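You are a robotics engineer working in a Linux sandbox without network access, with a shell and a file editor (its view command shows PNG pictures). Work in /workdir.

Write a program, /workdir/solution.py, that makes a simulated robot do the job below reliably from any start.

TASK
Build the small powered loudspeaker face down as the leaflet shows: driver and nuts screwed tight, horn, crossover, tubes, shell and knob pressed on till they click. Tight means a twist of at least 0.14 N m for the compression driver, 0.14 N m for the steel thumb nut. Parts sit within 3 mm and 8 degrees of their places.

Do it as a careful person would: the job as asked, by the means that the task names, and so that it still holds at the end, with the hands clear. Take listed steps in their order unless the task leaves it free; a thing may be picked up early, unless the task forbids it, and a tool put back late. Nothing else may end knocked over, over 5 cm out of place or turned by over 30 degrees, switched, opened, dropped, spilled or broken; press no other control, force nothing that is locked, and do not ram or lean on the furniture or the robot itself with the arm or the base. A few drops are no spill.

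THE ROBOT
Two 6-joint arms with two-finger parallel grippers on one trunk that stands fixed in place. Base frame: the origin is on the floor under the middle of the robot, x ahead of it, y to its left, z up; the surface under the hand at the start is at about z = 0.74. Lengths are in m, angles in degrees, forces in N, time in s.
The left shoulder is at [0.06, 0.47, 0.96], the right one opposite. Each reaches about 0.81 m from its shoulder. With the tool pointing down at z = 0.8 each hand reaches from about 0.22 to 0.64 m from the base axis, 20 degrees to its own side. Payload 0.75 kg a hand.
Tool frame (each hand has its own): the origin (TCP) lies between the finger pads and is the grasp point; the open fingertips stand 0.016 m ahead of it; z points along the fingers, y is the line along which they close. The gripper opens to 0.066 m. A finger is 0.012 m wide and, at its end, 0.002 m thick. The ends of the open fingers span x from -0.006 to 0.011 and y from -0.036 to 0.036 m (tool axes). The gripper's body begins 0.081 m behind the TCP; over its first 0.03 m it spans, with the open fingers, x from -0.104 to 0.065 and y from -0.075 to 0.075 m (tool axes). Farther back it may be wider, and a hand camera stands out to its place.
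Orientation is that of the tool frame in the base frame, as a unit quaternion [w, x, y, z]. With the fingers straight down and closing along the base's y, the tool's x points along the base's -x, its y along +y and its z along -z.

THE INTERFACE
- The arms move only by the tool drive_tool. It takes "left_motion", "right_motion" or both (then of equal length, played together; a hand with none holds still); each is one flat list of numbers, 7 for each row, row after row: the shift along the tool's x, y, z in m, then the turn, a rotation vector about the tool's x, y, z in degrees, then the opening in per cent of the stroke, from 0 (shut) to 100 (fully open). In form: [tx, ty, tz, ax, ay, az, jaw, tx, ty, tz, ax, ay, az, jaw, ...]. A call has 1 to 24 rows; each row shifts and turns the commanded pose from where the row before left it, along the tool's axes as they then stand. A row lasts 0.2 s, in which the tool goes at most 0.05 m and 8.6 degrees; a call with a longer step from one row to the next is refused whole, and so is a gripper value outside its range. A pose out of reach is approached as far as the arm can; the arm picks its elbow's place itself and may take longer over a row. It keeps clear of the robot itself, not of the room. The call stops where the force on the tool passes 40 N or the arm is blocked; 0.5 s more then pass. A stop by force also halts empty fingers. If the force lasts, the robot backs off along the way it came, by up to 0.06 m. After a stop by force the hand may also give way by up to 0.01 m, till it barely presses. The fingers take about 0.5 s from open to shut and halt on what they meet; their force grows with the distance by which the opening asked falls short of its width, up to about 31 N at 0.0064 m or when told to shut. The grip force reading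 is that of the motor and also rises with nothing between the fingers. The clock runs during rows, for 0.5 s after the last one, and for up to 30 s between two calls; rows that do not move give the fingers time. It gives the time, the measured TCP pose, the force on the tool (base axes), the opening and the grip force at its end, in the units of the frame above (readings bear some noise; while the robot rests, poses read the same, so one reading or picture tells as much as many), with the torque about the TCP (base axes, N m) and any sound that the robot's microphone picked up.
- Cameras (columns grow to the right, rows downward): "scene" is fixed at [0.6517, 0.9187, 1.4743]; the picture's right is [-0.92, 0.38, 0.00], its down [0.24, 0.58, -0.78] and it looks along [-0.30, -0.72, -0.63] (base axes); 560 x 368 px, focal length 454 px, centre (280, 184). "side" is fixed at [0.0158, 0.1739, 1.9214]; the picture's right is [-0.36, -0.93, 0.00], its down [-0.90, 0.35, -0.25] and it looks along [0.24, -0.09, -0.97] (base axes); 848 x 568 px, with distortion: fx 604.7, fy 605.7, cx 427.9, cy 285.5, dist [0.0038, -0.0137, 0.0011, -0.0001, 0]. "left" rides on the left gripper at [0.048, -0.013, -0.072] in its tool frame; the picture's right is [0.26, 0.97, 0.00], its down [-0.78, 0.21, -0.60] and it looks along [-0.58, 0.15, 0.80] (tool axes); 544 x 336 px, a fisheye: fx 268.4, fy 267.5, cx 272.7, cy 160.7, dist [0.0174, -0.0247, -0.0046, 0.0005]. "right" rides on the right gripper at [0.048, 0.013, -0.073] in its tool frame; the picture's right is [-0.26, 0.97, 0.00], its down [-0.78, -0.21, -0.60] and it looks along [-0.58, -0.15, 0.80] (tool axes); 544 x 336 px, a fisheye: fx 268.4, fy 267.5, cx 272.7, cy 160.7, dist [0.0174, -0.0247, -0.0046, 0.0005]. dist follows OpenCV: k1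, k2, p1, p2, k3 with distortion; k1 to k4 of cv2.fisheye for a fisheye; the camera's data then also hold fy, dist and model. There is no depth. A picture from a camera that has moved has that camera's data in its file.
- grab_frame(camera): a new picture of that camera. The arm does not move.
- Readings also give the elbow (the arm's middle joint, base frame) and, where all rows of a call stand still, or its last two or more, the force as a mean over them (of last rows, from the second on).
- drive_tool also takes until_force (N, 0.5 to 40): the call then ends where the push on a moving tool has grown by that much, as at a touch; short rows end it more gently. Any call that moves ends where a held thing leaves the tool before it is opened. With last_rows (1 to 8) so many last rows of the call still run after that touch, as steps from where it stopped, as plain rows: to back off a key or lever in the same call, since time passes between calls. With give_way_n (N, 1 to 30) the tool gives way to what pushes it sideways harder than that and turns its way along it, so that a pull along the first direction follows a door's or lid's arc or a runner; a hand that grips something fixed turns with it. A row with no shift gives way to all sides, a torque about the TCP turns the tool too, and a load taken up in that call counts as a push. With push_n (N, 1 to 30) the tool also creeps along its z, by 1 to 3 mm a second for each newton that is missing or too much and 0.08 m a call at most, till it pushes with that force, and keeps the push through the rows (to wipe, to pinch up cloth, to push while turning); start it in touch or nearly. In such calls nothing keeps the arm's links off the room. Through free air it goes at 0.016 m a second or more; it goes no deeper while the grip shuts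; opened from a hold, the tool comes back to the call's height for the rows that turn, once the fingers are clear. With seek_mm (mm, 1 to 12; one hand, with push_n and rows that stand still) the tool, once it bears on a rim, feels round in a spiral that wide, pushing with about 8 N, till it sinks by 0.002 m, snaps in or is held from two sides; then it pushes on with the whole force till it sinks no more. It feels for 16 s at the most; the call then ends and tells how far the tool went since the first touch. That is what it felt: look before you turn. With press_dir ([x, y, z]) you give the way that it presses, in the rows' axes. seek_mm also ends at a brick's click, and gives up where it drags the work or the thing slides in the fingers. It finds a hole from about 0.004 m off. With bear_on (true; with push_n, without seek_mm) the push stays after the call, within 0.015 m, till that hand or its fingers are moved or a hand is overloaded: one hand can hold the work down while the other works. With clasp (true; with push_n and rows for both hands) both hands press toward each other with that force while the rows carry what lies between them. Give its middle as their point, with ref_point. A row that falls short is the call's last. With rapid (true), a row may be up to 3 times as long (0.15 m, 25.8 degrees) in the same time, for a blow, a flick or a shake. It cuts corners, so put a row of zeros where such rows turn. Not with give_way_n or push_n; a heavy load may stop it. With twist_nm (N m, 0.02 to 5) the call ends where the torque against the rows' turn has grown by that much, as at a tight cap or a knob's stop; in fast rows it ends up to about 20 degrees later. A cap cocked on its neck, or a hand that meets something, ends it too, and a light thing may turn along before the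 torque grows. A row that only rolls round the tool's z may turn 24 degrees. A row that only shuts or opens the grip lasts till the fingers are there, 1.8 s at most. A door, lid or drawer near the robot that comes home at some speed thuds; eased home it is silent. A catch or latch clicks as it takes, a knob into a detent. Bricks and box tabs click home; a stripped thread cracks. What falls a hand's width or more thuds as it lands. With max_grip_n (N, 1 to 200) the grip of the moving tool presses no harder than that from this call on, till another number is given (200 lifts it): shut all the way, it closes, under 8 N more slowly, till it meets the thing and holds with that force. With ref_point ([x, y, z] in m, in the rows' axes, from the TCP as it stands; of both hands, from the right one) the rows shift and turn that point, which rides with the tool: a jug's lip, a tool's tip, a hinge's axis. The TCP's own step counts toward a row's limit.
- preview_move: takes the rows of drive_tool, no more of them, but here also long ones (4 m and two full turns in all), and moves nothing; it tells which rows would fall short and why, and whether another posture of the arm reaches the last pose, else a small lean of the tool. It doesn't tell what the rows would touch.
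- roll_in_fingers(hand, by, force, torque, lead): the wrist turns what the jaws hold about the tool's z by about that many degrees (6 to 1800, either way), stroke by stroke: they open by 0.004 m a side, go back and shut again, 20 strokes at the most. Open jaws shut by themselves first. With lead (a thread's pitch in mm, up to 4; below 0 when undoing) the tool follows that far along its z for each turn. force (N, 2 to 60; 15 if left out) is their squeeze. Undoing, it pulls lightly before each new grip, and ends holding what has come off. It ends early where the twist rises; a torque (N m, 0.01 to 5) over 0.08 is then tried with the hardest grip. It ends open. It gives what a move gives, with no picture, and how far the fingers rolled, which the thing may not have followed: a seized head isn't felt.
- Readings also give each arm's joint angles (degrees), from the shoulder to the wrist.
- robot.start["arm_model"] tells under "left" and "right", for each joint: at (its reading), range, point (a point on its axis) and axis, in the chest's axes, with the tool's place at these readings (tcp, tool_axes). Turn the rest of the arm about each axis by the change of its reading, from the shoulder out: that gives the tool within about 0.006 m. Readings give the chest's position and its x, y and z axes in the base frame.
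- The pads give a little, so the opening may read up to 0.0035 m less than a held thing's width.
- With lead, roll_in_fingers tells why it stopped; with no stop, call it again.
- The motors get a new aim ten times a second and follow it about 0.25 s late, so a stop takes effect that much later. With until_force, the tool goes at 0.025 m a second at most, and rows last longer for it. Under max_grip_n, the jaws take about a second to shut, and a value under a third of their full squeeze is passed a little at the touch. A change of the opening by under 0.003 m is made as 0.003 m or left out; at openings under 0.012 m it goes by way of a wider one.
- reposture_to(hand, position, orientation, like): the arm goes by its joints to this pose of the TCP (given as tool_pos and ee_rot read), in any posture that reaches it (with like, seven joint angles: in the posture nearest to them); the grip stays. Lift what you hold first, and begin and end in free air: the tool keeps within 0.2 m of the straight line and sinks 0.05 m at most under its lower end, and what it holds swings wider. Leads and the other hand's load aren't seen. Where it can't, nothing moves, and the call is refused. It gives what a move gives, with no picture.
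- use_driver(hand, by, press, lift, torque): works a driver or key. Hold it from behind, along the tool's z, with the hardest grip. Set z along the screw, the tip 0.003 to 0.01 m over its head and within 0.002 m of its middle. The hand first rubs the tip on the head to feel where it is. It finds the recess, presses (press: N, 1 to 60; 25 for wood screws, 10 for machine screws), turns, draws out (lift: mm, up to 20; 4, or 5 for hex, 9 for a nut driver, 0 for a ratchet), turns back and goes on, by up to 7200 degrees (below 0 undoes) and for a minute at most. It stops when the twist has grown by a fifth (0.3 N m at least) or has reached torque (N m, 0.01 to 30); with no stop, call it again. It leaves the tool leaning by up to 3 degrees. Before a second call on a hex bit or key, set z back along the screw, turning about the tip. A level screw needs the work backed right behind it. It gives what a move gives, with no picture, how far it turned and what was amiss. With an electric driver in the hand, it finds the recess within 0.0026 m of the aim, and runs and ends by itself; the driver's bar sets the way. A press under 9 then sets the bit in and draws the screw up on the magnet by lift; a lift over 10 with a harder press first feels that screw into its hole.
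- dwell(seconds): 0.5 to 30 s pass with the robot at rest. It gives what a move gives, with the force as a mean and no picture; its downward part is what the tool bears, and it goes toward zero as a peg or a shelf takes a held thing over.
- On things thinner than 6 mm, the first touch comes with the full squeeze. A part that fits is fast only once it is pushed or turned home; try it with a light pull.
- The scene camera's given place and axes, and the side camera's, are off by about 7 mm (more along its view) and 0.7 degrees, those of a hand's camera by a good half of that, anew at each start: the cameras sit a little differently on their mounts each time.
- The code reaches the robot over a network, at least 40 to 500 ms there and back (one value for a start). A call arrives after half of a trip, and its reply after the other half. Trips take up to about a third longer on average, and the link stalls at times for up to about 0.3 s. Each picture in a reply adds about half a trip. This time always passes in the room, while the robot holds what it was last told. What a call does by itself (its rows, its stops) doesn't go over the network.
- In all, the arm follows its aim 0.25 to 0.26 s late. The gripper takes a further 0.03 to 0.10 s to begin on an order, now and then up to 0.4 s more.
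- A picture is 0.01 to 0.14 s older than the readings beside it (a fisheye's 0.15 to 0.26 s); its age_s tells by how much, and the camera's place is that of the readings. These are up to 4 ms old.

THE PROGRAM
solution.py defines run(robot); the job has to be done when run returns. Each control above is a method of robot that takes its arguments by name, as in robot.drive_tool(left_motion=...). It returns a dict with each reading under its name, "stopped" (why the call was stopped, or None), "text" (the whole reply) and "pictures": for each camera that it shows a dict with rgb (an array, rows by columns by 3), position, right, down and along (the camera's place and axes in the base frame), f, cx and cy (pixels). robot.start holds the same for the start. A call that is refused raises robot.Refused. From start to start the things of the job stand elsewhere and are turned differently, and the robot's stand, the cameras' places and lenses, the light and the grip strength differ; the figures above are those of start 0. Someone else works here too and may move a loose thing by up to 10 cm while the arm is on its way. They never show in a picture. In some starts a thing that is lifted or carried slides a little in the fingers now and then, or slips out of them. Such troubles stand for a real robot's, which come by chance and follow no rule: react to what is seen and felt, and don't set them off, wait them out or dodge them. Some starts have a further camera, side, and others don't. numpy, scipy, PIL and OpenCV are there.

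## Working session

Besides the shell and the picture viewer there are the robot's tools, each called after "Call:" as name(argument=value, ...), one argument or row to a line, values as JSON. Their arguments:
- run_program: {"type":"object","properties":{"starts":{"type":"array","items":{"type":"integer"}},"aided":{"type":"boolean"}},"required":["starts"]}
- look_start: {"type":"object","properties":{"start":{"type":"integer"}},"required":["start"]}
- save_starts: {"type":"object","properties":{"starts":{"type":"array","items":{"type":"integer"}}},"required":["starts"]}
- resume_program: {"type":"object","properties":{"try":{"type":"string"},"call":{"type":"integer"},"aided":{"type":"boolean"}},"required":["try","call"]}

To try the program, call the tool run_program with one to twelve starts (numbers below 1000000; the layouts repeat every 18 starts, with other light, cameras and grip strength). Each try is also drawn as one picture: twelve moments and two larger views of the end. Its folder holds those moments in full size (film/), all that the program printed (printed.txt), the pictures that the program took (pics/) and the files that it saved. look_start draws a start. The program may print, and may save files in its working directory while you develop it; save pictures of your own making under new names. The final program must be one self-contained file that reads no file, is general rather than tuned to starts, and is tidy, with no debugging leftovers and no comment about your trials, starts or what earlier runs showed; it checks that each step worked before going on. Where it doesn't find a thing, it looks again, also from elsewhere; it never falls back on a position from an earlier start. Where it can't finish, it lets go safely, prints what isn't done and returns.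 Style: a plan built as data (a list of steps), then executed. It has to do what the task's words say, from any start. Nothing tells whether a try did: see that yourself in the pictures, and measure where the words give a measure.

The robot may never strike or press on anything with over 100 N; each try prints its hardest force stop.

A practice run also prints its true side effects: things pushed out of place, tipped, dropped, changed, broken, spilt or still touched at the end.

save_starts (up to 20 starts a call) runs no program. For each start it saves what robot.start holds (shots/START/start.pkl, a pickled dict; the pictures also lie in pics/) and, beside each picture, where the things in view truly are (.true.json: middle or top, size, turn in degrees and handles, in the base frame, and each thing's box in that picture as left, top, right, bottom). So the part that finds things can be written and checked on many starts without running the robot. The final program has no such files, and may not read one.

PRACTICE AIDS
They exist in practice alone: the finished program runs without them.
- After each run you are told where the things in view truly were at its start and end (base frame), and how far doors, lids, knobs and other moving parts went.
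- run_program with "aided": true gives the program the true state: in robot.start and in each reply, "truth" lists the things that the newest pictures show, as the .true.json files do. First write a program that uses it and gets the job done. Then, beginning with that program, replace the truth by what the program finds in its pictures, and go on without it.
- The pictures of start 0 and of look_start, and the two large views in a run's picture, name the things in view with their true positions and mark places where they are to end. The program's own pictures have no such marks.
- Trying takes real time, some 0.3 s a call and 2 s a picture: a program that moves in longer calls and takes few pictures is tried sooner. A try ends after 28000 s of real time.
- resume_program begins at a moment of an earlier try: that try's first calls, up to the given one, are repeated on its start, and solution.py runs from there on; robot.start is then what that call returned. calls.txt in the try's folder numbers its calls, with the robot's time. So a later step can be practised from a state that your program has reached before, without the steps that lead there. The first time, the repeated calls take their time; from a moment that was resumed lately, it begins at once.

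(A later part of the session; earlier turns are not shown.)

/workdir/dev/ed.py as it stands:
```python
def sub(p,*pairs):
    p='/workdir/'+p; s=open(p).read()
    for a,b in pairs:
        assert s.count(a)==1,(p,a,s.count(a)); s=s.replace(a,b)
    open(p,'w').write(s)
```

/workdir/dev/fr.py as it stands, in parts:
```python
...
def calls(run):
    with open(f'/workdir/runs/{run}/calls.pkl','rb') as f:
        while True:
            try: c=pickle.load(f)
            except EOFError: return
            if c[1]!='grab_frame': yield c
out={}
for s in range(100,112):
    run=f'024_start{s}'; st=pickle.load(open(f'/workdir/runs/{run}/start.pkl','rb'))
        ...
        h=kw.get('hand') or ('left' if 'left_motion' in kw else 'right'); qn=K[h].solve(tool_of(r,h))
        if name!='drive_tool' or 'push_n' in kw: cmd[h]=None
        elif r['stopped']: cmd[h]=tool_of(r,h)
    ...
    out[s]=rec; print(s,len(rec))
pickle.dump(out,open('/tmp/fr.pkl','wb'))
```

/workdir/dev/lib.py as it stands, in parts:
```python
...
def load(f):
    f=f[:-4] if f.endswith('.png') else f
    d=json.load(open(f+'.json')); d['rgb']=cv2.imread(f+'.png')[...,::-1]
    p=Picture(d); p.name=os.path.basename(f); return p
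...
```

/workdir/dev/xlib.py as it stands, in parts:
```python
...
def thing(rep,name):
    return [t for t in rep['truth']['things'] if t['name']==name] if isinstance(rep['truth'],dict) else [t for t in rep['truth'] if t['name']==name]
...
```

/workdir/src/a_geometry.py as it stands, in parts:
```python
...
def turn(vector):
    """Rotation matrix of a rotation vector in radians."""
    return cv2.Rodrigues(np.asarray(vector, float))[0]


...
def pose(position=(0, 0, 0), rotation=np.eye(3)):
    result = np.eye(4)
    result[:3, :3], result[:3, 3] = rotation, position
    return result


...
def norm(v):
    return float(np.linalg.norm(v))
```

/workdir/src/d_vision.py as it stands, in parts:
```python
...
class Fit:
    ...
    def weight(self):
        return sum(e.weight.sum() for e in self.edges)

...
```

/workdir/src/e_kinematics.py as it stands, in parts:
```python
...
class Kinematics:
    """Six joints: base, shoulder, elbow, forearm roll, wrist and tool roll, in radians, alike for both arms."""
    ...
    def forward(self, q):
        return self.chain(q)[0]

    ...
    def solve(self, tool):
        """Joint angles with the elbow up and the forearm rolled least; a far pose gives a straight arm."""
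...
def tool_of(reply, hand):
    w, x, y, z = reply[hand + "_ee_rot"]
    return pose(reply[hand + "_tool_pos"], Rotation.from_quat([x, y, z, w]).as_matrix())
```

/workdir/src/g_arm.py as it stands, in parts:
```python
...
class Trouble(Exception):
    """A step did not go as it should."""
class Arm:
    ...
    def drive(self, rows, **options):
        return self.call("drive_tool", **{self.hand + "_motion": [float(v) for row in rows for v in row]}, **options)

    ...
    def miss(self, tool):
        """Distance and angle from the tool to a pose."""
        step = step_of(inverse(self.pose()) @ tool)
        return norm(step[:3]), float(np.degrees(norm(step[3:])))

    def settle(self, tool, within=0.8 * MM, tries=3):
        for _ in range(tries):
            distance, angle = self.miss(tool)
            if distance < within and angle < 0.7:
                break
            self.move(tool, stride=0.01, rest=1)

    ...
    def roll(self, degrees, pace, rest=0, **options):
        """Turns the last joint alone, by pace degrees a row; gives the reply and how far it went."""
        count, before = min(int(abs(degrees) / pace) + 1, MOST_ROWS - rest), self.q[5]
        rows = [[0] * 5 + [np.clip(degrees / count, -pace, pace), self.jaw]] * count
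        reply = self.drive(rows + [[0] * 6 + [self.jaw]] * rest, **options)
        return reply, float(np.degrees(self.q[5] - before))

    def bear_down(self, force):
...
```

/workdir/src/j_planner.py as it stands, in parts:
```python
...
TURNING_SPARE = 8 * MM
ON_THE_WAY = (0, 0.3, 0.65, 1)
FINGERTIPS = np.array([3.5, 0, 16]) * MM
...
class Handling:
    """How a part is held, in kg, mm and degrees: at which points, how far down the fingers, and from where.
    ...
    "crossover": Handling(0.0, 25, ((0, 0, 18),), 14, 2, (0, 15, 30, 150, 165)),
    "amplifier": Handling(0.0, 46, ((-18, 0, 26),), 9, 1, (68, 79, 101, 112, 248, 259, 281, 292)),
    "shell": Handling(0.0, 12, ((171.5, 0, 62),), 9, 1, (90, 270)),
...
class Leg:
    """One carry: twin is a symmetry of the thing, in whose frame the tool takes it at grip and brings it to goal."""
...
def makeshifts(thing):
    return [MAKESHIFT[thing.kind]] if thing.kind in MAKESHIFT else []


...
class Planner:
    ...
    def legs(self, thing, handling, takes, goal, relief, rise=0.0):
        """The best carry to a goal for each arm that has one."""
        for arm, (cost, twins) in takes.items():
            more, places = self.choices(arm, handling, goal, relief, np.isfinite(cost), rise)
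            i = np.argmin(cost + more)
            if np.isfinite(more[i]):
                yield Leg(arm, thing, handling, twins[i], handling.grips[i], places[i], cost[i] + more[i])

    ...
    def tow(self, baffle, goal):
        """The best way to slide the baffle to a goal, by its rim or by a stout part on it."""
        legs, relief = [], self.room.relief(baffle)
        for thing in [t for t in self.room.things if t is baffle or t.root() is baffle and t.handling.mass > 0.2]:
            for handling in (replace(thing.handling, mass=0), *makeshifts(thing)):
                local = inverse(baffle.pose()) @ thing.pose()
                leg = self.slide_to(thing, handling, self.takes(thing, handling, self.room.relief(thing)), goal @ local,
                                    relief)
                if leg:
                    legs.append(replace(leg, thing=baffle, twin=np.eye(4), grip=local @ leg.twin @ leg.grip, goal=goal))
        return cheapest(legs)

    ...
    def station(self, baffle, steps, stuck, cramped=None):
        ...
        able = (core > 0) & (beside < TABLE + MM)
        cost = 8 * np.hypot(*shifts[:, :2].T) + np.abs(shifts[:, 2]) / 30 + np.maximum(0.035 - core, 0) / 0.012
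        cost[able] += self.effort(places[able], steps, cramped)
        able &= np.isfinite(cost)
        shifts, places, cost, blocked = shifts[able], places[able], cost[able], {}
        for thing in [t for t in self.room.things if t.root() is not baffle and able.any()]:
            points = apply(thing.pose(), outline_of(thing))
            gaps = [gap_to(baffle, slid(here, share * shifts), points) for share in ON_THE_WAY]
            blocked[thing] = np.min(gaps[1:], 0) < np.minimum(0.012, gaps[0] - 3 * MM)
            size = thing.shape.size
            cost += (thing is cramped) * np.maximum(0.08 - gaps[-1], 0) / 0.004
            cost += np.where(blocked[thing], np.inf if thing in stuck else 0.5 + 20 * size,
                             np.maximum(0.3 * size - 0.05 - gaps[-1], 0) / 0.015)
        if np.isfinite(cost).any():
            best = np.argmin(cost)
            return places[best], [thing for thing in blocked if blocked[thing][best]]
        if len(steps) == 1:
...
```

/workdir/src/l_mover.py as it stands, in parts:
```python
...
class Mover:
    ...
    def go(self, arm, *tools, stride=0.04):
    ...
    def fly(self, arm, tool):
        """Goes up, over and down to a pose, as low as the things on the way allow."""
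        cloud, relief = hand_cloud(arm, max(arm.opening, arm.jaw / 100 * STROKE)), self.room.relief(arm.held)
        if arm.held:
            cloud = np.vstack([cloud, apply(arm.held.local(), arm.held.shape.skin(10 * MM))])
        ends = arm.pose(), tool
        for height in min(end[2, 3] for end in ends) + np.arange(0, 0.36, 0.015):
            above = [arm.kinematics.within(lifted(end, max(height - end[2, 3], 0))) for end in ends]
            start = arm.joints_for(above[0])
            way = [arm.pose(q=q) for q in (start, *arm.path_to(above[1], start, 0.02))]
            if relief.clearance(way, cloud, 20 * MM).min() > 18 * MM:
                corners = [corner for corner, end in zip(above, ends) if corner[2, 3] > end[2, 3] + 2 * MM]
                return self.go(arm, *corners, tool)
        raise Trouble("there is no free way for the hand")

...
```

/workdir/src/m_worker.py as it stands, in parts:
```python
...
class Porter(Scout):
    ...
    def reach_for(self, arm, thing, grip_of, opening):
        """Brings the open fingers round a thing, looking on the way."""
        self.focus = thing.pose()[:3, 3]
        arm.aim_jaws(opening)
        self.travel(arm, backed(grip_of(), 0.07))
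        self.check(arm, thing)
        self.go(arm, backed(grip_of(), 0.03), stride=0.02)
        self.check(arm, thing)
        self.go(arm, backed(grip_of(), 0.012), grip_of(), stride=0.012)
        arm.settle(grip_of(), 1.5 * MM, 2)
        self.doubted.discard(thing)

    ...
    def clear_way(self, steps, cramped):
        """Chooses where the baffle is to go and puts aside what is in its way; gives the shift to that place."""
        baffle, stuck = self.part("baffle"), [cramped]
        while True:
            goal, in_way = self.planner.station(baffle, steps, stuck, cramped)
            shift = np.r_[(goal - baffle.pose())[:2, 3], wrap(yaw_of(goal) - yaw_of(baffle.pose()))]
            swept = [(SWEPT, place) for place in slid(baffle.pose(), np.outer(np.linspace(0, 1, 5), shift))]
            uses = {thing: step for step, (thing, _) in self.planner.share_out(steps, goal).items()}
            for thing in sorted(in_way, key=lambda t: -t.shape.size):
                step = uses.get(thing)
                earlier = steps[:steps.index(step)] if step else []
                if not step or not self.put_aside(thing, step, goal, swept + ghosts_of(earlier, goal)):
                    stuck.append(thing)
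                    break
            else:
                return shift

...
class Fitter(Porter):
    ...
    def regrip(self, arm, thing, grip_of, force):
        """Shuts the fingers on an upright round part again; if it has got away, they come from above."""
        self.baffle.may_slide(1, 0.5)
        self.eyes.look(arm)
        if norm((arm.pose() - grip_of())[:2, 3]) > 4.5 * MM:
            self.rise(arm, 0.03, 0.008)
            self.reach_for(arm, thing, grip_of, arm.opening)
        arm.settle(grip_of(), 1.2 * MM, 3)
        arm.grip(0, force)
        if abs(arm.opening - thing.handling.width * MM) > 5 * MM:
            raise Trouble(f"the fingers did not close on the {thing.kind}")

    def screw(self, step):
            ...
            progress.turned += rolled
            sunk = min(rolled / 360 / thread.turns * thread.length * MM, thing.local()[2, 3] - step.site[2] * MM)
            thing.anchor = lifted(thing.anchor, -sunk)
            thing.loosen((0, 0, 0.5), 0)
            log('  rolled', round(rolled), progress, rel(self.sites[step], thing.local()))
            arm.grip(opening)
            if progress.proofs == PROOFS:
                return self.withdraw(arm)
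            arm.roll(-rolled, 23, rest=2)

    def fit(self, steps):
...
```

View /workdir/view/a.png

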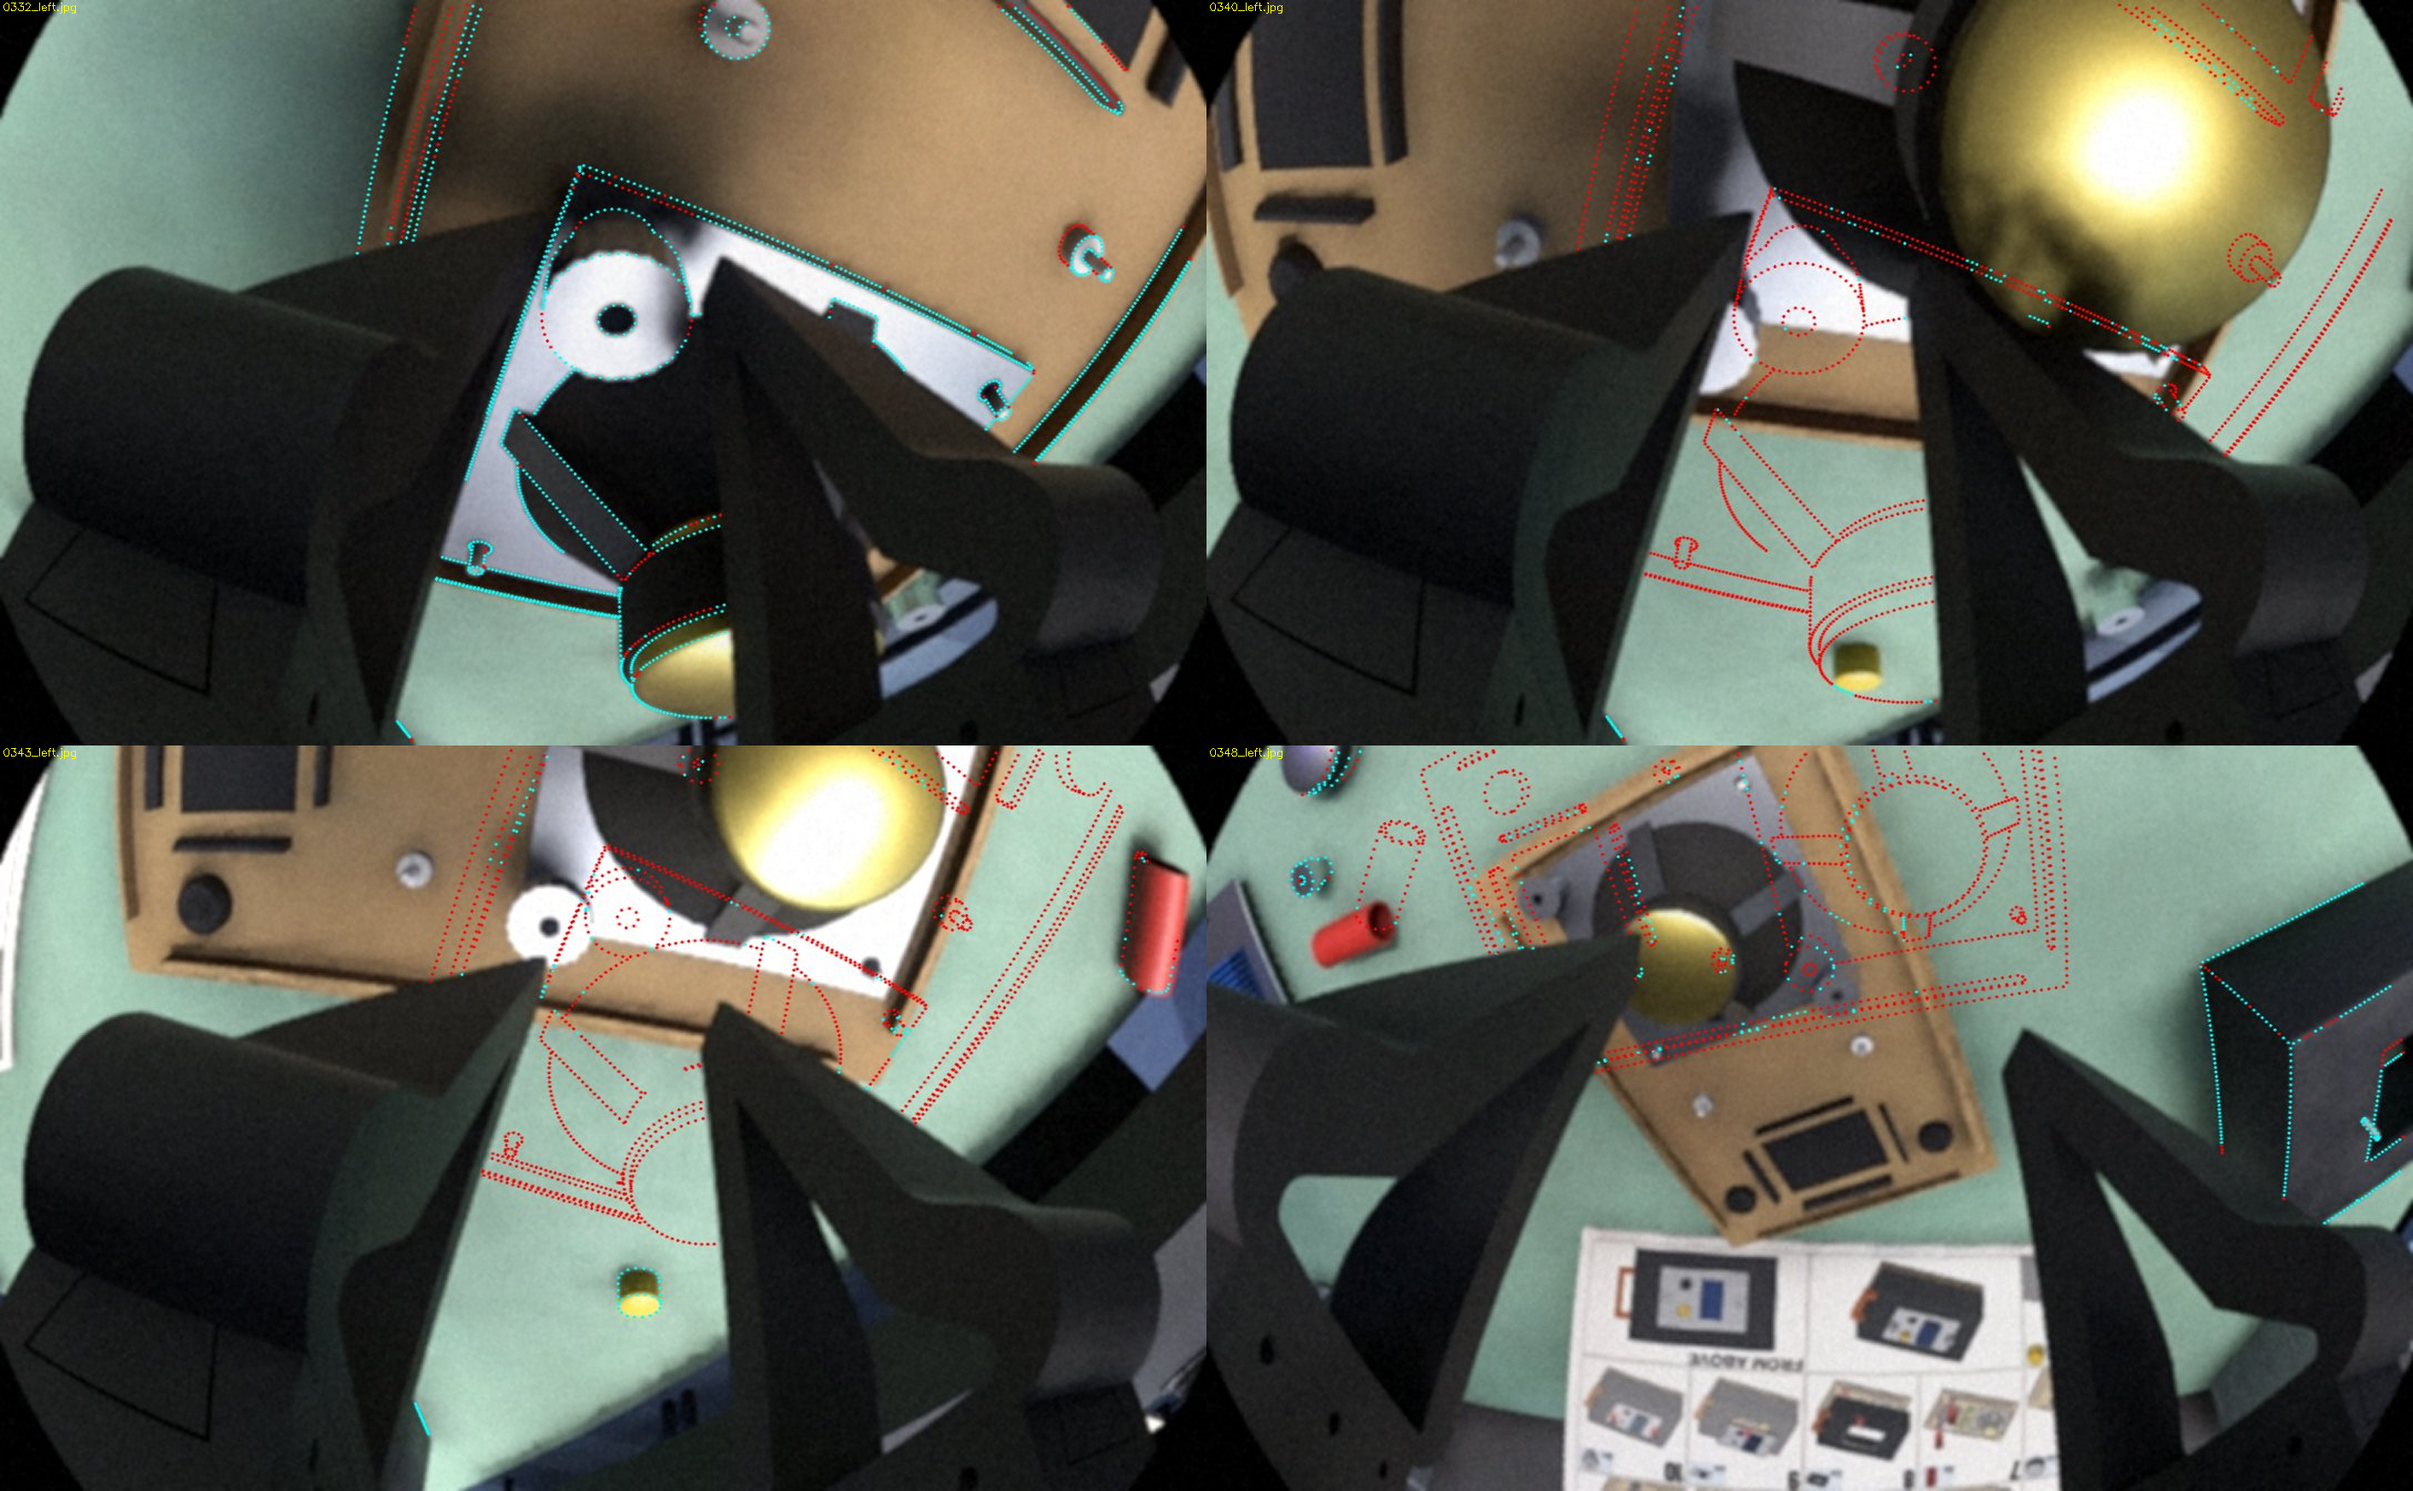

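```bash
cd /workdir/runs; f(){ sed 's/drive_tool //; s/_motion//; s/; the commanded.*//' | cut -c1-200; }; n=$(grep -n 'TROUBLE second woofer nut' 024_start105/log.txt | head -1 | cut -d: -f1); sed -n "$((n-22)),$((n+1))p" 024_start105/log.txt | f; echo; n=$(grep -n 'fit volume knob' 024_start101/log.txt | head -1 | cut -d: -f1); sed -n "$n,\$p" 024_start101/log.txt | grep -v ' look ' | grep -v "^  #[0-9]* t=.*drive_tool {'\(left\|right\)_motion': [0-9]*} .*g=[-0-9.]*  *$" | f | head -60
```

```text
  #318 t=652.6 {'right': 2} pos=[0.4405, -0.0402, 0.7934] F=[2.3, 1.9, -0.8] M=[0.01, -0.01, -0.02] w=0.0291 g=0.1  
  #319 t=653.8 {'right': 2} pos=[0.4402, -0.0411, 0.7901] F=[1.8, 2.2, -0.3] M=[-0.03, 0.02, 0.07] w=0.0291 g=0.1  
  #320 t=655.1 {'right': 2} pos=[0.4403, -0.0407, 0.7921] F=[-1.1, -0.8, -0.2] M=[0.0, -0.04, 0.06] w=0.0291 g=0.0  
  #321 t=656.6 {'right': 1, 'max_grip_n': 17} pos=[0.4411, -0.0405, 0.7939] F=[0.6, 0.1, 0.3] M=[-0.08, -0.02, 0.04] w=0.0201 g=17.4  
  #322 t=661.4 {'right': 20, 'twist_nm': 0.09} pos=[0.441, -0.0404, 0.7932] F=[0.8, 1.1, 3.0] M=[-0.16, 0.05, 0.03] w=0.0201 g=17.4  
  rolled 319 Progress(turned=637.5793092517181, careful=0, proofs=0) [ 0.3  0.4  3.8 -0.3  0.2 -0. ]
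  #323 t=662.7 {'right': 1, 'max_grip_n': 200} pos=[0.4422, -0.0399, 0.7946] F=[-0.8, 0.1, 0.0] M=[-0.01, 0.01, 0.04] w=0.0291 g=0.0  
  #324 t=666.7 {'right': 16} pos=[0.443, -0.0395, 0.7968] F=[-2.1, -2.9, 0.7] M=[0.03, -0.04, -0.01] w=0.0291 g=0.0  
  #325 look right 0.4s baff:0.57/630[3,2,0,0d] woof:0.85/362[3,3,-1,0d] nut:0.58/7[3,2,0] nut:0.67/70[3,2,1] tube:0.34/17[2,2,0] knob:0.67/24[3,2,0]
  #326 t=668.9 {'right': 2} pos=[0.4394, -0.0429, 0.7857] F=[3.4, 1.9, -1.2] M=[0.0, -0.02, -0.02] w=0.0291 g=0.1  
  #327 t=670.1 {'right': 2} pos=[0.4412, -0.0405, 0.7916] F=[-3.2, -3.9, 0.4] M=[0.03, -0.04, 0.05] w=0.0291 g=0.0  
  #328 t=671.4 {'right': 2} pos=[0.4409, -0.0408, 0.7913] F=[2.7, 2.8, 0.0] M=[-0.02, -0.01, 0.05] w=0.0291 g=0.0  
  #329 t=672.9 {'right': 1, 'max_grip_n': 17} pos=[0.4398, -0.0416, 0.7913] F=[0.2, 0.8, 0.2] M=[0.03, 0.06, 0.07] w=0.0198 g=17.7  
  #330 t=677.7 {'right': 20, 'twist_nm': 0.09} pos=[0.4394, -0.0435, 0.791] F=[-0.2, -0.6, 1.8] M=[-0.02, 0.08, 0.03] w=0.0198 g=17.5  
  rolled 319 Progress(turned=956.2704364327071, careful=0, proofs=0) [ 0.3  0.4  3.  -0.4  0.2 -0. ]
  #331 t=679.3 {'right': 1, 'max_grip_n': 200} pos=[0.4412, -0.0424, 0.7904] F=[2.9, 2.2, -0.7] M=[-0.02, 0.05, 0.02] w=0.0288 g=0.3  
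  #332 t=683.3 {'right': 16} pos=[0.4408, -0.0426, 0.79] F=[2.0, 0.5, -0.5] M=[0.04, -0.01, -0.03] w=0.0288 g=0.1  
  #333 look right 0.5s baff:0.61/784[4,2,0,1d] woof:0.83/344[3,3,-1,-0d] nut:0.73/71[4,2,0] tube:0.29/16[2,2,0] knob:0.71/21[3,2,0]
  #334 t=685.5 {'right': 2} pos=[0.4401, -0.0416, 0.7921] F=[3.3, 4.6, -1.7] M=[-0.06, -0.01, -0.03] w=0.0288 g=0.1  
  #335 t=686.8 {'right': 2} pos=[0.4382, -0.0444, 0.7865] F=[-3.4, -3.7, 1.4] M=[0.0, -0.01, 0.03] w=0.0288 g=0.0  
  #336 t=688.0 {'right': 2} pos=[0.4439, -0.0395, 0.7969] F=[2.1, 3.1, -1.2] M=[-0.04, -0.02, 0.07] w=0.0288 g=0.0  
  #337 t=689.6 {'right': 1, 'max_grip_n': 17} pos=[0.4463, -0.0385, 0.7995] F=[5.1, 2.7, -0.3] M=[-0.04, 0.0, -0.04] w=0.0153 g=16.1  
TROUBLE second woofer nut the fingers did not close on the nut
release 

fit volume knob
carry Leg(right knob tilt 16 from (297.1,-104.9,739.9) yaw 165.0 tilt 0.0 to (444.4,-8.8,858.8) yaw 86.7 tilt 0.1 cost 5.4 last=True)
  #1041 t=1879.1 {'right': 1, 'max_grip_n': 200} pos=[0.2939, -0.1054, 0.7633] F=[0.0, -0.6, 0.0] M=[-0.01, -0.01, 0.01] w=0.0203 g=32.7  
seat right volume knob (36.3,26.3,16.3) yaw 150.0 tilt 0.0
  aligned? [-0.  -0.8 11.4 -0.4 -0.3  0.4]
  entered? [ 0.8  0.1  0.4  0.3 -0.   0.1]
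  pushed 8.0 0.0
  pushed 13.0 -0.4
  pushed 17.0 -0.6
  pushed 21.0 -0.7
  pushed 25.0 -1.0
  pushed 28.0 -1.1
  pushed 31.0 -1.2
let_go: held vs anchor [-0.9  1.5  1.9 -0.1  0.1  0.1]
  #1063 t=1915.0 {'right': 1, 'max_grip_n': 200} pos=[0.441, -0.0107, 0.8871] F=[3.1, 2.9, -0.2] M=[-0.01, -0.03, 0.02] w=0.0334 g=0.0  
  inspect 0.9 [ 0.3  0.2  0.9 -0.2 -0.1 -0. ]
press_on volume knob
  pushed 8.0 0.0
  pushed 13.0 -0.6
  pushed 17.0 -0.7
  pushed 21.0 -0.8
  pushed 25.0 -0.9
  pushed 28.0 -1.1
  pushed 31.0 -1.4
  #1080 t=1945.3 {'right': 1, 'max_grip_n': 200} pos=[0.433, -0.013, 0.9362] F=[-0.5, -1.7, -1.3] M=[-0.03, -0.02, -0.01] w=0.0659 g=0.0  
TROUBLE volume knob the knob does not click
release 
take_stock _
fit volume knob
carry Leg(left knob tilt 25 from (443.8,-9.9,858.8) yaw 86.3 tilt 0.9 to (444.3,-10.2,858.8) yaw -63.7 tilt 0.1 cost 2.4 last=True)
  #1108 t=2015.3 {'left': 1, 'max_grip_n': 200} pos=[0.4455, -0.0047, 0.881] F=[-3.5, 4.0, 0.1] M=[-0.02, 0.03, 0.03] w=0.0203 g=32.8  
seat left volume knob (36.3,26.3,16.3) yaw 0.0 tilt 0.0
  aligned? [-0.9 -1.5 10.1 -0.2  0.3 -0.1]
  aligned? [-0.8 -0.8  9.8 -0.1 -0.1  0.1]
  entered? [ 0.7  0.2  0.4  0.   0.1 -0. ]
  pushed 8.0 0.0
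  pushed 13.0 0.0
  pushed 17.0 -0.1
  pushed 21.0 -0.1
  pushed 25.0 -0.4
  pushed 28.0 -0.5
  pushed 31.0 -0.5
let_go: held vs anchor [-1.1 -0.3  0.9  0.2 -0.1 -0.3]
  #1132 t=2049.3 {'left': 1, 'max_grip_n': 200} pos=[0.4441, -0.0033, 0.885] F=[3.3, -2.7, -0.4] M=[0.0, -0.02, 0.01] w=0.0334 g=0.1  
  inspect 0.82 [ 0.2 -0.3  0.8  0.1 -0.4 -0. ]
press_on volume knob
  pushed 8.0 0.0
  pushed 13.0 -0.5
  #1143 t=2075.3 {'right': 5} pos=[0.4327, -0.0119, 0.8935] F=[2.0, -0.1, 14.8] M=[0.01, -0.08, 0.03] w=0.0 g=23.9  heard: snap
  pushed 17.0 -1.3
  #1146 t=2080.2 {'right': 1, 'max_grip_n': 200} pos=[0.4335, -0.008, 0.9387] F=[3.4, 3.4, -0.4] M=[-0.07, 0.01, 0.01] w=0.0659 g=0.3  
CHECKPOINT 1147 end
release 
FINISHED 2056.4 2090.8
```

```bash
cd /workdir/dev; cat > fr3.py <<'E'
from harness import *
from fr import calls
np.set_printoptions(linewidth=200,precision=2,suppress=True)
R={j:[] for j in range(3)}
for s in range(100,112):
    run=f'024_start{s}'; st=pickle.load(open(f'/workdir/runs/{run}/start.pkl','rb'))
    K={h:Kinematics(st['arm_model'][h],np.array(st['chest position'])) for h in('left','right')}
    q={h:K[h].solve(tool_of(st,h)) for h in K}; hist={h:[] for h in K}
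    for n,name,kw,r,loads in calls(run):
        h=kw.get('hand') or ('left' if 'left_motion' in kw else 'right'); qn=K[h].solve(tool_of(r,h))
        if name=='drive_tool':
            rows=np.array(kw[h+'_motion']).reshape(-1,7); T=K[h].forward(q[h])
            for w in rows: T=T@pose(w[:3],turn(np.radians(w[3:6])))
            kind='odd' if 'push_n' in kw or r['stopped'] or loads[h=='right'][1] else 'move' if np.abs(rows[:,:5]).max()>0 else 'roll' if np.abs(rows[:,5]).max()>0 else 'grip'
            tau=K[h].weight(qn,loads[h=='right'][0])
            hist[h].append((kind,K[h].solve(T)-q[h],qn-q[h],FRICTION+LOAD_FRICTION*abs(tau),len(rows),r[h+'_finger_force']))
        q[h]=qn
    for H in hist.values():
        for i in range(1,len(H)-1):
            k,dc,dq,band,nr,g=H[i]
            if k!='move' or nr>4: continue
            for j in range(3):
                R[j].append((H[i-1][0]=='roll',H[i-1][0]=='move',nr,dc[j],dq[j],band[j],H[i-1][1][j],H[i+1][2][j] if H[i+1][0]=='grip' else np.nan))
for j in range(3):
    A=np.array(R[j],float); roll,mv,nr,dc,dq,band,pdc,nxt=A.T; s=np.sign(dc); big=abs(dc)>2*band
    for name,m in (('reversal after move',big&(mv>0)&(pdc*dc<0)&(abs(pdc)>.001)),('after roll big',big&(roll>0)),('same way',(mv>0)&(pdc*dc>0)&(abs(dc)<band*1.5)&(abs(dc)>.001))):
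        for rows in (2,3,4):
            mm=m&(nr==rows)
            if mm.sum()>5:
                lost=np.degrees(s*(dc-dq))[mm]; print(j,name,rows,'n',mm.sum(),'band',np.degrees(band[mm]).mean().round(2),'lost deg',np.percentile(lost,[5,25,50,75,95]),'creep',np.nanpercentile(np.degrees(s*nxt)[mm],[5,50,95]))
E
sed -i 's/^out={}$/out={}\nif __name__!="__main__": RANGE=[]\nelse: RANGE=range(100,112)/; s/for s in range(100,112):/for s in RANGE:/; s/^pickle.dump(out/if out: pickle.dump(out/' fr.py; python3 fr3.py 2>&1 | grep -v Warn
cd ../runs; for r in 024_start*; do awk '/^seat/{k=$3" "$4; sub(/\(.*/,"",k); m="grip"} /^press_on/{m="poke"} /pushed/{if($2==8){printf "%s[%s %s:",(o?"] ":""),k,m;o=1} l=$2; if(sn){printf " click %d",l; sn=0}} /heard: snap/{sn=1} END{print "]"}' $r/log.txt | sed 's/\[[a-z]* port/[tube/g' | cut -c1-330; done
```

```text
  return _nanquantile_unchecked(
0 reversal after move 2 n 199 band 0.24 lost deg [0.35 0.48 0.53 0.58 0.64] creep [-0.02  0.05  0.2 ]
0 reversal after move 3 n 10 band 0.24 lost deg [0.4  0.49 0.53 0.59 0.66] creep [0.02 0.02 0.02]
0 reversal after move 4 n 57 band 0.24 lost deg [0.11 0.36 0.44 0.53 0.61] creep [nan nan nan]
0 after roll big 2 n 135 band 0.24 lost deg [0.23 0.35 0.43 0.54 0.63] creep [-0.05  0.03  0.11]
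0 same way 2 n 283 band 0.24 lost deg [-0.19 -0.08  0.01  0.14  0.31] creep [-0.05  0.02  0.14]
0 same way 3 n 51 band 0.24 lost deg [-0.16 -0.03  0.05  0.17  0.29] creep [-0.03  0.03  0.09]
0 same way 4 n 71 band 0.24 lost deg [-0.19 -0.02  0.05  0.11  0.24] creep [nan nan nan]
1 reversal after move 2 n 380 band 0.76 lost deg [1.14 1.35 1.51 1.69 1.9 ] creep [-0.04  0.07  0.38]
1 reversal after move 3 n 95 band 0.82 lost deg [0.72 1.43 1.61 1.82 2.21] creep [-0.06  0.02  0.16]
1 reversal after move 4 n 105 band 0.85 lost deg [0.97 1.47 1.67 1.89 2.23] creep [nan nan nan]
1 after roll big 2 n 250 band 0.77 lost deg [0.93 1.1  1.22 1.37 1.58] creep [-0.07  0.05  0.24]
1 same way 2 n 412 band 0.76 lost deg [-0.36 -0.13  0.03  0.21  0.67] creep [-0.05  0.05  0.28]
1 same way 3 n 52 band 0.81 lost deg [-0.17 -0.04  0.13  0.74  0.96] creep [0.01 0.02 0.02]
1 same way 4 n 81 band 0.92 lost deg [-0.32 -0.12  0.02  0.11  0.39] creep [nan nan nan]
2 reversal after move 2 n 513 band 0.37 lost deg [-0.04  0.48  0.68  0.87  1.1 ] creep [-0.12  0.09  0.6 ]
2 reversal after move 3 n 75 band 0.44 lost deg [-0.36  0.22  0.56  0.9   1.57] creep [-0.16  0.01  0.12]
2 reversal after move 4 n 182 band 0.45 lost deg [-0.1   0.38  0.7   1.    1.47] creep [nan nan nan]
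2 after roll big 2 n 240 band 0.38 lost deg [-0.13  0.27  0.47  0.66  0.94] creep [-0.09  0.14  0.4 ]
2 same way 2 n 348 band 0.36 lost deg [-0.6  -0.23 -0.04  0.11  0.32] creep [-0.12  0.06  0.44]
2 same way 3 n 54 band 0.39 lost deg [-0.62 -0.27  0.01  0.18  0.44] creep [-0.13  0.01  0.12]
2 same way 4 n 22 band 0.39 lost deg [-0.34  0.02  0.16  0.47  0.74] creep [nan nan nan]
[crossover  grip:] [crossover  poke: click 17] [horn  grip: click 21] [tube grip: click 17] [tube grip:] [tube poke:] [tube grip: click 17] [rear shell poke: click 25] [volume knob grip: click 21]
[crossover  grip: click 31] [horn  grip: click 21] [tube grip: click 17] [tube grip:] [tube poke:] [tube grip: click 17] [rear shell poke: click 21] [volume knob grip:] [volume knob poke:] [volume knob grip:] [volume knob poke: click 17]
[crossover  grip: click 25] [horn  grip: click 21] [tube grip:] [tube poke:] [tube grip: click 17] [tube grip:] [tube poke:] [tube grip: click 8] [rear shell poke:] [rear shell poke: click 21] [volume knob grip:] [volume knob poke: click 17]
[crossover  grip: click 31] [horn  grip: click 21] [tube grip: click 13] [tube grip: click 17] [rear shell poke: click 25] [volume knob grip:] [volume knob poke: click 21]
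[crossover  grip: click 21] [horn  grip:] [horn  poke: click 25] [tube grip: click 21] [tube grip:] [tube poke:] [tube grip: click 13] [rear shell poke: click 21] [volume knob grip:] [volume knob poke: click 13]
[crossover  grip: click 21] [horn  grip: click 21] [tube grip:] [tube poke:] [tube grip: click 13] [tube grip: click 8] [rear shell poke: click 25] [volume knob grip:] [volume knob poke: click 17]
[crossover  grip: click 21] [horn  grip: click 25] [tube grip:] [tube poke:] [tube grip: click 17] [tube grip:] [tube poke:] [tube grip: click 17] [rear shell poke: click 21]
[crossover  grip: click 21] [horn  grip: click 17] [tube grip: click 13] [tube grip:] [tube poke:] [tube grip: click 8] [rear shell poke: click 21]
[crossover  grip:] [crossover  poke: click 17] [horn  grip: click 28] [tube grip: click 13] [tube grip:] [tube poke:] [tube grip: click 31] [rear shell poke: click 25] [volume knob grip: click 25]
[crossover  grip: click 21] [horn  grip: click 21] [tube grip: click 13] [tube grip:] [tube poke:] [tube grip: click 25] [rear shell poke: click 21] [volume knob grip: click 21]
[crossover  grip: click 25] [horn  grip:] [horn  poke: click 25] [tube grip: click 28] [tube grip:] [tube poke:] [tube grip: click 17] [rear shell poke: click 21] [volume knob grip:] [volume knob poke: click 13]
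[crossover  grip: click 28] [horn  grip: click 28] [tube grip:] [tube poke:] [tube grip: click 17] [tube grip: click 31] [rear shell poke: click 25] [volume knob grip: click 21]
```

```bash
cd /workdir; cat dev/ed.py; cat > /tmp/e1.py <<'E'
import sys; sys.path.insert(0,'/workdir/dev')
from ed import sub
sub('src/j_planner.py',
 ("ON_THE_WAY = (0, 0.3, 0.65, 1)","ON_THE_WAY = np.linspace(0, 1, 13)"),
 ("np.minimum(0.012, gaps[0] - 3 * MM)","np.minimum(0.014, gaps[0] - 3 * MM)"),
 ('"amplifier": Handling(0.0, 46,','"amplifier": Handling(0.0, 49,'),
 ("""            for handling in (replace(thing.handling, mass=0), *makeshifts(thing)):
""","""            for rank, handling in enumerate((replace(thing.handling, mass=0), *makeshifts(thing))):
"""),
 ("""                    legs.append(replace(leg, thing=baffle, twin=np.eye(4), grip=local @ leg.twin @ leg.grip, goal=goal))
""","""                    legs.append(Leg(leg.arm, baffle, handling, np.eye(4), local @ leg.twin @ leg.grip, goal,
                                    leg.cost + 4 * rank))
"""))
sub('src/g_arm.py',
 ('''    def settle(self, tool, within=0.8 * MM, tries=3):
        for _ in range(tries):
            distance, angle = self.miss(tool)
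            if distance < within and angle < 0.7:
                break
''','''    def settle(self, tool, within):
        """Corrects the pose till it is good enough, asking a little less each time, and less of the height."""
        for leeway in (1, 1.3, 1.6, 2, 2.4, 2.8):
            if norm((self.pose() - tool)[:3, 3] * (1, 1, 0.55)) < leeway * within and self.miss(tool)[1] < 0.8 * leeway:
                break
'''),
 ('''        reply = self.drive(rows + [[0] * 6 + [self.jaw]] * rest, **options)
''','''        reply = self.drive(rows + [[0] * 6 + [self.jaw]] * rest, **options)
        self.way = self.way * (1 - min(abs(degrees) / 1200, 0.25))
'''),
 ('''"""Turns the last joint alone, by pace degrees a row; gives the reply and how far it went."""''',
  '''"""Turns the last joint alone, by pace degrees a row; gives the reply and how far it went.

        That shakes the other joints a little way out of their friction.
        """'''))
sub('src/m_worker.py',
 ("arm.settle(grip_of(), 1.5 * MM, 2)","arm.settle(grip_of(), 1.3 * MM)"),
 ("arm.settle(grip_of(), 1.2 * MM, 3)","arm.settle(grip_of(), 1.1 * MM)"),
 ("np.outer(np.linspace(0, 1, 5), shift)","np.outer(ON_THE_WAY, shift)"),
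 ("""            arm.roll(-rolled, 23, rest=2)
""","""            if arm.roll(-rolled, 23, rest=2, twist_nm=0.16)[0]["stopped"]:
                raise Trouble("the open fingers caught on something")
"""))
sub('src/l_mover.py',
 ("""                return self.go(arm, *corners, tool)
""","""                return self.go(arm, *corners, tool, stride=0.022 if arm.held else 0.04)
"""),
 ('''"""Goes up, over and down to a pose, as low as the things on the way allow."""''',
  '''"""Goes up, over and down to a pose, as low as the things on the way allow, and gently with a load."""'''))
E
python3 /tmp/e1.py; grep -n "settle(" src/*; cat src/h_eyes.py src/i_room.py
```

```text
def sub(p,*pairs):
    p='/workdir/'+p; s=open(p).read()
    for a,b in pairs:
        assert s.count(a)==1,(p,a,s.count(a)); s=s.replace(a,b)
    open(p,'w').write(s)
src/d_vision.py:180:    def settle(self):
src/g_arm.py:169:    def settle(self, tool, within):
src/h_eyes.py:77:        if not fit.settle():
src/h_eyes.py:84:            if wider.settle() and wider.support() > least and wider.found() > 1.25 * fit.found():
src/h_eyes.py:115:        return fit.found() - 0.5 * fit.weight() if fit.settle() else 0.0
src/ia_survey.py:143:            if weight > 0.4 * views[0][0] and fit.settle():
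src/m_worker.py:34:        arm.settle(grip_of(), 1.3 * MM)
src/m_worker.py:315:        arm.settle(grip_of(), 1.1 * MM)
# ---------------------------------------------------------------- looking

POOR_MATCH, FAIR_MATCH, GOOD_MATCH = 0.33, 0.41, 0.5
CREEP_IN_HAND, CREEP_ON_TABLE = ((0.5, 0.1, 0.5), (0.2, 0.8, 0.2)), ((0.1, 0.1, 0), (0, 0, 0.05))


class HandPicture(Picture):
    """A picture of a hand camera, with the arm's reading and the edges that things should show in it."""

    def __init__(self, arm, reply, room):
        super().__init__(reply["pictures"][arm.hand], room)
        self.arm, self.reading, self.pose, self.fingers, self.seen = arm, arm.reply, arm.camera(), [], {}

    @property
    def fresh(self):
        return self.reading is self.arm.reply

    def shows(self, thing, alone=False):
        """Share of the edges of a thing and of the parts on it that are there; -1 if too few are in view."""
        edges = [e for t, e in self.seen.items() if thing is (t if alone else t.root())]
        weight = sum(e.weight.sum() for e in edges)
        return sum(e.support() * e.weight.sum() for e in edges) / weight if weight > 8 else -1.0


class Eyes:
    """Takes pictures with the hand cameras and fits the belief to them."""

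    def __init__(self, robot, belief, room):
        self.robot, self.belief, self.room, self.things = robot, belief, room, room.things

    def snap(self, arm, reply=None):
        """The hand camera's picture in a reply, or a new one."""
        arm.picture = HandPicture(arm, reply or self.robot.grab_frame(camera=arm.hand), self.room)
        return arm.picture

    @staticmethod
    def fingers(arm, values=None):
        tool = inverse(arm.camera_seat(values))
        apart = pose((0, arm.opening / 2, 0))
        return [(FINGER, tool @ apart), (FINGER, tool @ MIRROR @ apart)]

    def in_view(self, arm, picture):
        camera = inverse(arm.camera())
        return [thing for thing in self.things
                if picture.sees(picture.project(apply(camera @ thing.pose(), thing.shape.corners))).any()]

    def fitter(self, arm, picture, group, others=(), looser=np.zeros(6)):
        """A fit of a group of things, or of the fingers if it is empty, and the values that it works on."""
        slot = np.unique([*arm.seat, *(i for thing in group for i in (*thing.slots(), *arm.slots()))])
        cov = self.belief.cov[np.ix_(slot, slot)]
        if group:
            own = np.searchsorted(slot, group[0].root().slot)
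            cov[own, own] += looser ** 2
        camera = inverse(arm.camera())
        hiding = [(t.shape, camera @ t.pose()) for t in others] + (self.fingers(arm) if group else [])

        def bodies_of(step):
            values = self.belief.mean.copy()
            values[slot] += step
            view = inverse(arm.camera(values))
            return [(t.shape, view @ t.pose(values)) for t in group] or self.fingers(arm, values)

        return slot, Fit(picture, bodies_of, hiding, cov)

    def find_seat(self, arm, picture):
        """Finds from the fingers how the camera sits on the hand."""
        slot, fit = self.fitter(arm, picture, [])
        results = []
        for offset in np.vstack([np.zeros(3), 4 * MM * np.eye(3), -4 * MM * np.eye(3)]):
            fit.x = np.linalg.solve(fit.root, np.r_[offset, 0, 0, 0])
            results.append((fit.refine((20, 10, 4, 2)).support(), fit.values, fit.cov))
        self.belief.revise(slot, *max(results, key=lambda result: result[0])[1:])

    def match(self, arm, picture, group, others, insist):
        """Fits a rigid group of things; if told to insist, also further off than they were thought to be."""
        slot, fit = self.fitter(arm, picture, group, others)
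        if not fit.settle():
            return {}
        if insist and fit.support() < GOOD_MATCH and fit.weight() > 15:
            root = group[0].root()
            looser = spread_of(4, 8) if root.parent else spread_of((9, 9, 0), (0, 0, 5))
            _, wider = self.fitter(arm, picture, group, others, looser)
            least = max(POOR_MATCH, fit.support()) + 0.1
            if wider.settle() and wider.support() > least and wider.found() > 1.25 * fit.found():
                self.belief.loosen(root.slot, looser)
                fit = wider
        if fit.support() > POOR_MATCH:
            self.belief.revise(slot, fit.values, fit.cov)
        return {thing: edges for thing, edges in zip(group, fit.edges) if edges.weight.sum() > 5}

    def absorb(self, arm, picture):
        """Fits the belief to a picture."""
        things, eye, groups, seen = self.in_view(arm, picture), arm.camera()[:3, 3], {}, {}
        for thing in things:
            groups.setdefault(thing.root(), []).append(thing)
        distance = {root: np.linalg.norm(apply(root.pose(), root.shape.corners) - eye, axis=1).min() for root in groups}
        size = {root: root.shape.size / distance[root] for root in groups}
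        for rank, root in enumerate(sorted(groups, key=lambda root: (root is not arm.held, -size[root]))):
            if rank < 2 or distance[root] < 0.3 or rank < 6 and distance[root] < 0.45:
                root.loosen(*(CREEP_IN_HAND if root is arm.held else CREEP_ON_TABLE))
                others = [thing for thing in things if thing.root() is not root]
                seen.update(self.match(arm, picture, groups[root], others, distance[root] < 0.25))
        picture.pose, picture.fingers, picture.seen = arm.camera(), self.fingers(arm), seen
        return picture

    def look(self, arm):
        return self.absorb(arm, self.snap(arm))

    def surplus(self, picture, thing, place):
        """By how much the edges that a thing would have near a place are more there than not."""
        view, pivot = inverse(picture.pose), pose(apply(place, thing.shape.corners.mean(0)))
        others = picture.fingers + [(t.shape, view @ t.pose()) for t in self.things if t is not thing]
        fit = Fit(picture, lambda step: [(thing.shape, view @ pivot @ nudge(step) @ inverse(pivot) @ place)], others,
                  np.diag(spread_of((2.5, 2.5, 1), (1, 1, 8)) ** 2), 2.0)
        return fit.found() - 0.5 * fit.weight() if fit.settle() else 0.0

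    def review(self, pictures):
        """Fits the belief to earlier pictures."""
        for picture in pictures:
            now = picture.arm.reply
            picture.arm.note(picture.reading)
            self.absorb(picture.arm, picture)
            picture.arm.note(now)
# ---------------------------------------------------------------- room

CELL = 2 * MM
CORNER, CELLS = np.array([-0.1, -0.9]), (560, 900)
STAND_FRONT, STAND_TOP, TALL = 0.18, 0.833, 0.99
HAND_BODY = Shape().box("finger", -19.5, 0, 169, 150, -140, -81).cone("finger", 0, 0, 45, -240, -140)
HAND_CAMERA = Shape().box("finger", 0, 0, 30, 30, -30, 1)


def cells_of(points):
    index = np.rint((points[..., :2] - CORNER) / CELL).astype(int)
    return np.clip(index[..., 0], 0, CELLS[0] - 1), np.clip(index[..., 1], 0, CELLS[1] - 1)


def disc(radius):
    return cv2.getStructuringElement(cv2.MORPH_ELLIPSE, (2 * round(radius / CELL) + 1,) * 2)


def hand_cloud(arm, opening):
    """Points on the hand in the tool frame."""
    finger = FINGER.skin(4 * MM) + (0, opening / 2, 0)
    body = HAND_BODY.skin(10 * MM)
    body = body[(body[:, 2] > -0.082) | (np.hypot(body[:, 0], body[:, 1]) > 0.04)]
    return np.vstack([finger, finger * (1, -1, 1), body, apply(arm.mount, HAND_CAMERA.skin(6 * MM))])


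class Relief:
    """Heights of things over the table, seen from above."""

    def __init__(self, bodies, ground=None):
        self.heights = np.full(CELLS, TABLE, np.float32) if ground is None else ground.copy()
        for shape, place in bodies:
            points = apply(place, shape.skin(1.9 * MM))
            np.maximum.at(self.heights, cells_of(points), points[:, 2].astype(np.float32))
        self.grown = {}

    def clearance(self, places, cloud, margin):
        """Least height of a cloud of points, at each of the places, over all within the margin beside it."""
        if margin not in self.grown:
            self.grown[margin] = cv2.dilate(self.heights, disc(margin))
        places = np.reshape(places, (-1, 4, 4))
        result = np.zeros(len(places))
        for first in range(0, len(places), 64):
            points = apply_all(places[first:first + 64], cloud)
            result[first:first + 64] = (points[..., 2] - self.grown[margin][cells_of(points)]).min(1)
        return result

    def crowding(self, places, cloud):
        """A cost for coming near things; infinite for touching them."""
        places = np.reshape(places, (-1, 4, 4))
        cost, near = np.zeros(len(places)), np.arange(len(places))
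        for margin, price in ((12 * MM, 1.0), (8 * MM, 3.0), (4 * MM, np.inf)):
            near = near[self.clearance(places[near], cloud, margin) < 2.5 * MM]
            cost[near] = price
        return cost


class Room:
    """Where the table top is, and how high all is that is no part of the job."""

    def __init__(self, things):
        self.things = things
        self.top, self.ground = np.ones(CELLS, bool), np.full(CELLS, TALL, np.float32)

    def furnish(self, top, heights):
        self.top, self.ground = top, heights.astype(np.float32)
        self.ground[:round((STAND_FRONT - CORNER[0]) / CELL)] = STAND_TOP

    def open_top(self):
        """The table top, well off all that is tall."""
        return self.top & (cv2.dilate(self.ground, disc(0.04)) < TALL - MM)

    def relief(self, but=None, ghosts=()):
        """The relief without one thing, and with bodies that are yet to come."""
        return Relief([*((t.shape, t.pose()) for t in self.things if but not in (t, t.root())), *ghosts], self.ground)

    def free(self, relief):
        """Distance of each cell from all that is not bare table."""
        bare = self.top & (cv2.dilate(relief.heights, disc(CELL)) < TABLE + MM)
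        return cv2.distanceTransform(bare.astype(np.uint8), cv2.DIST_L2, 5) * CELL
```

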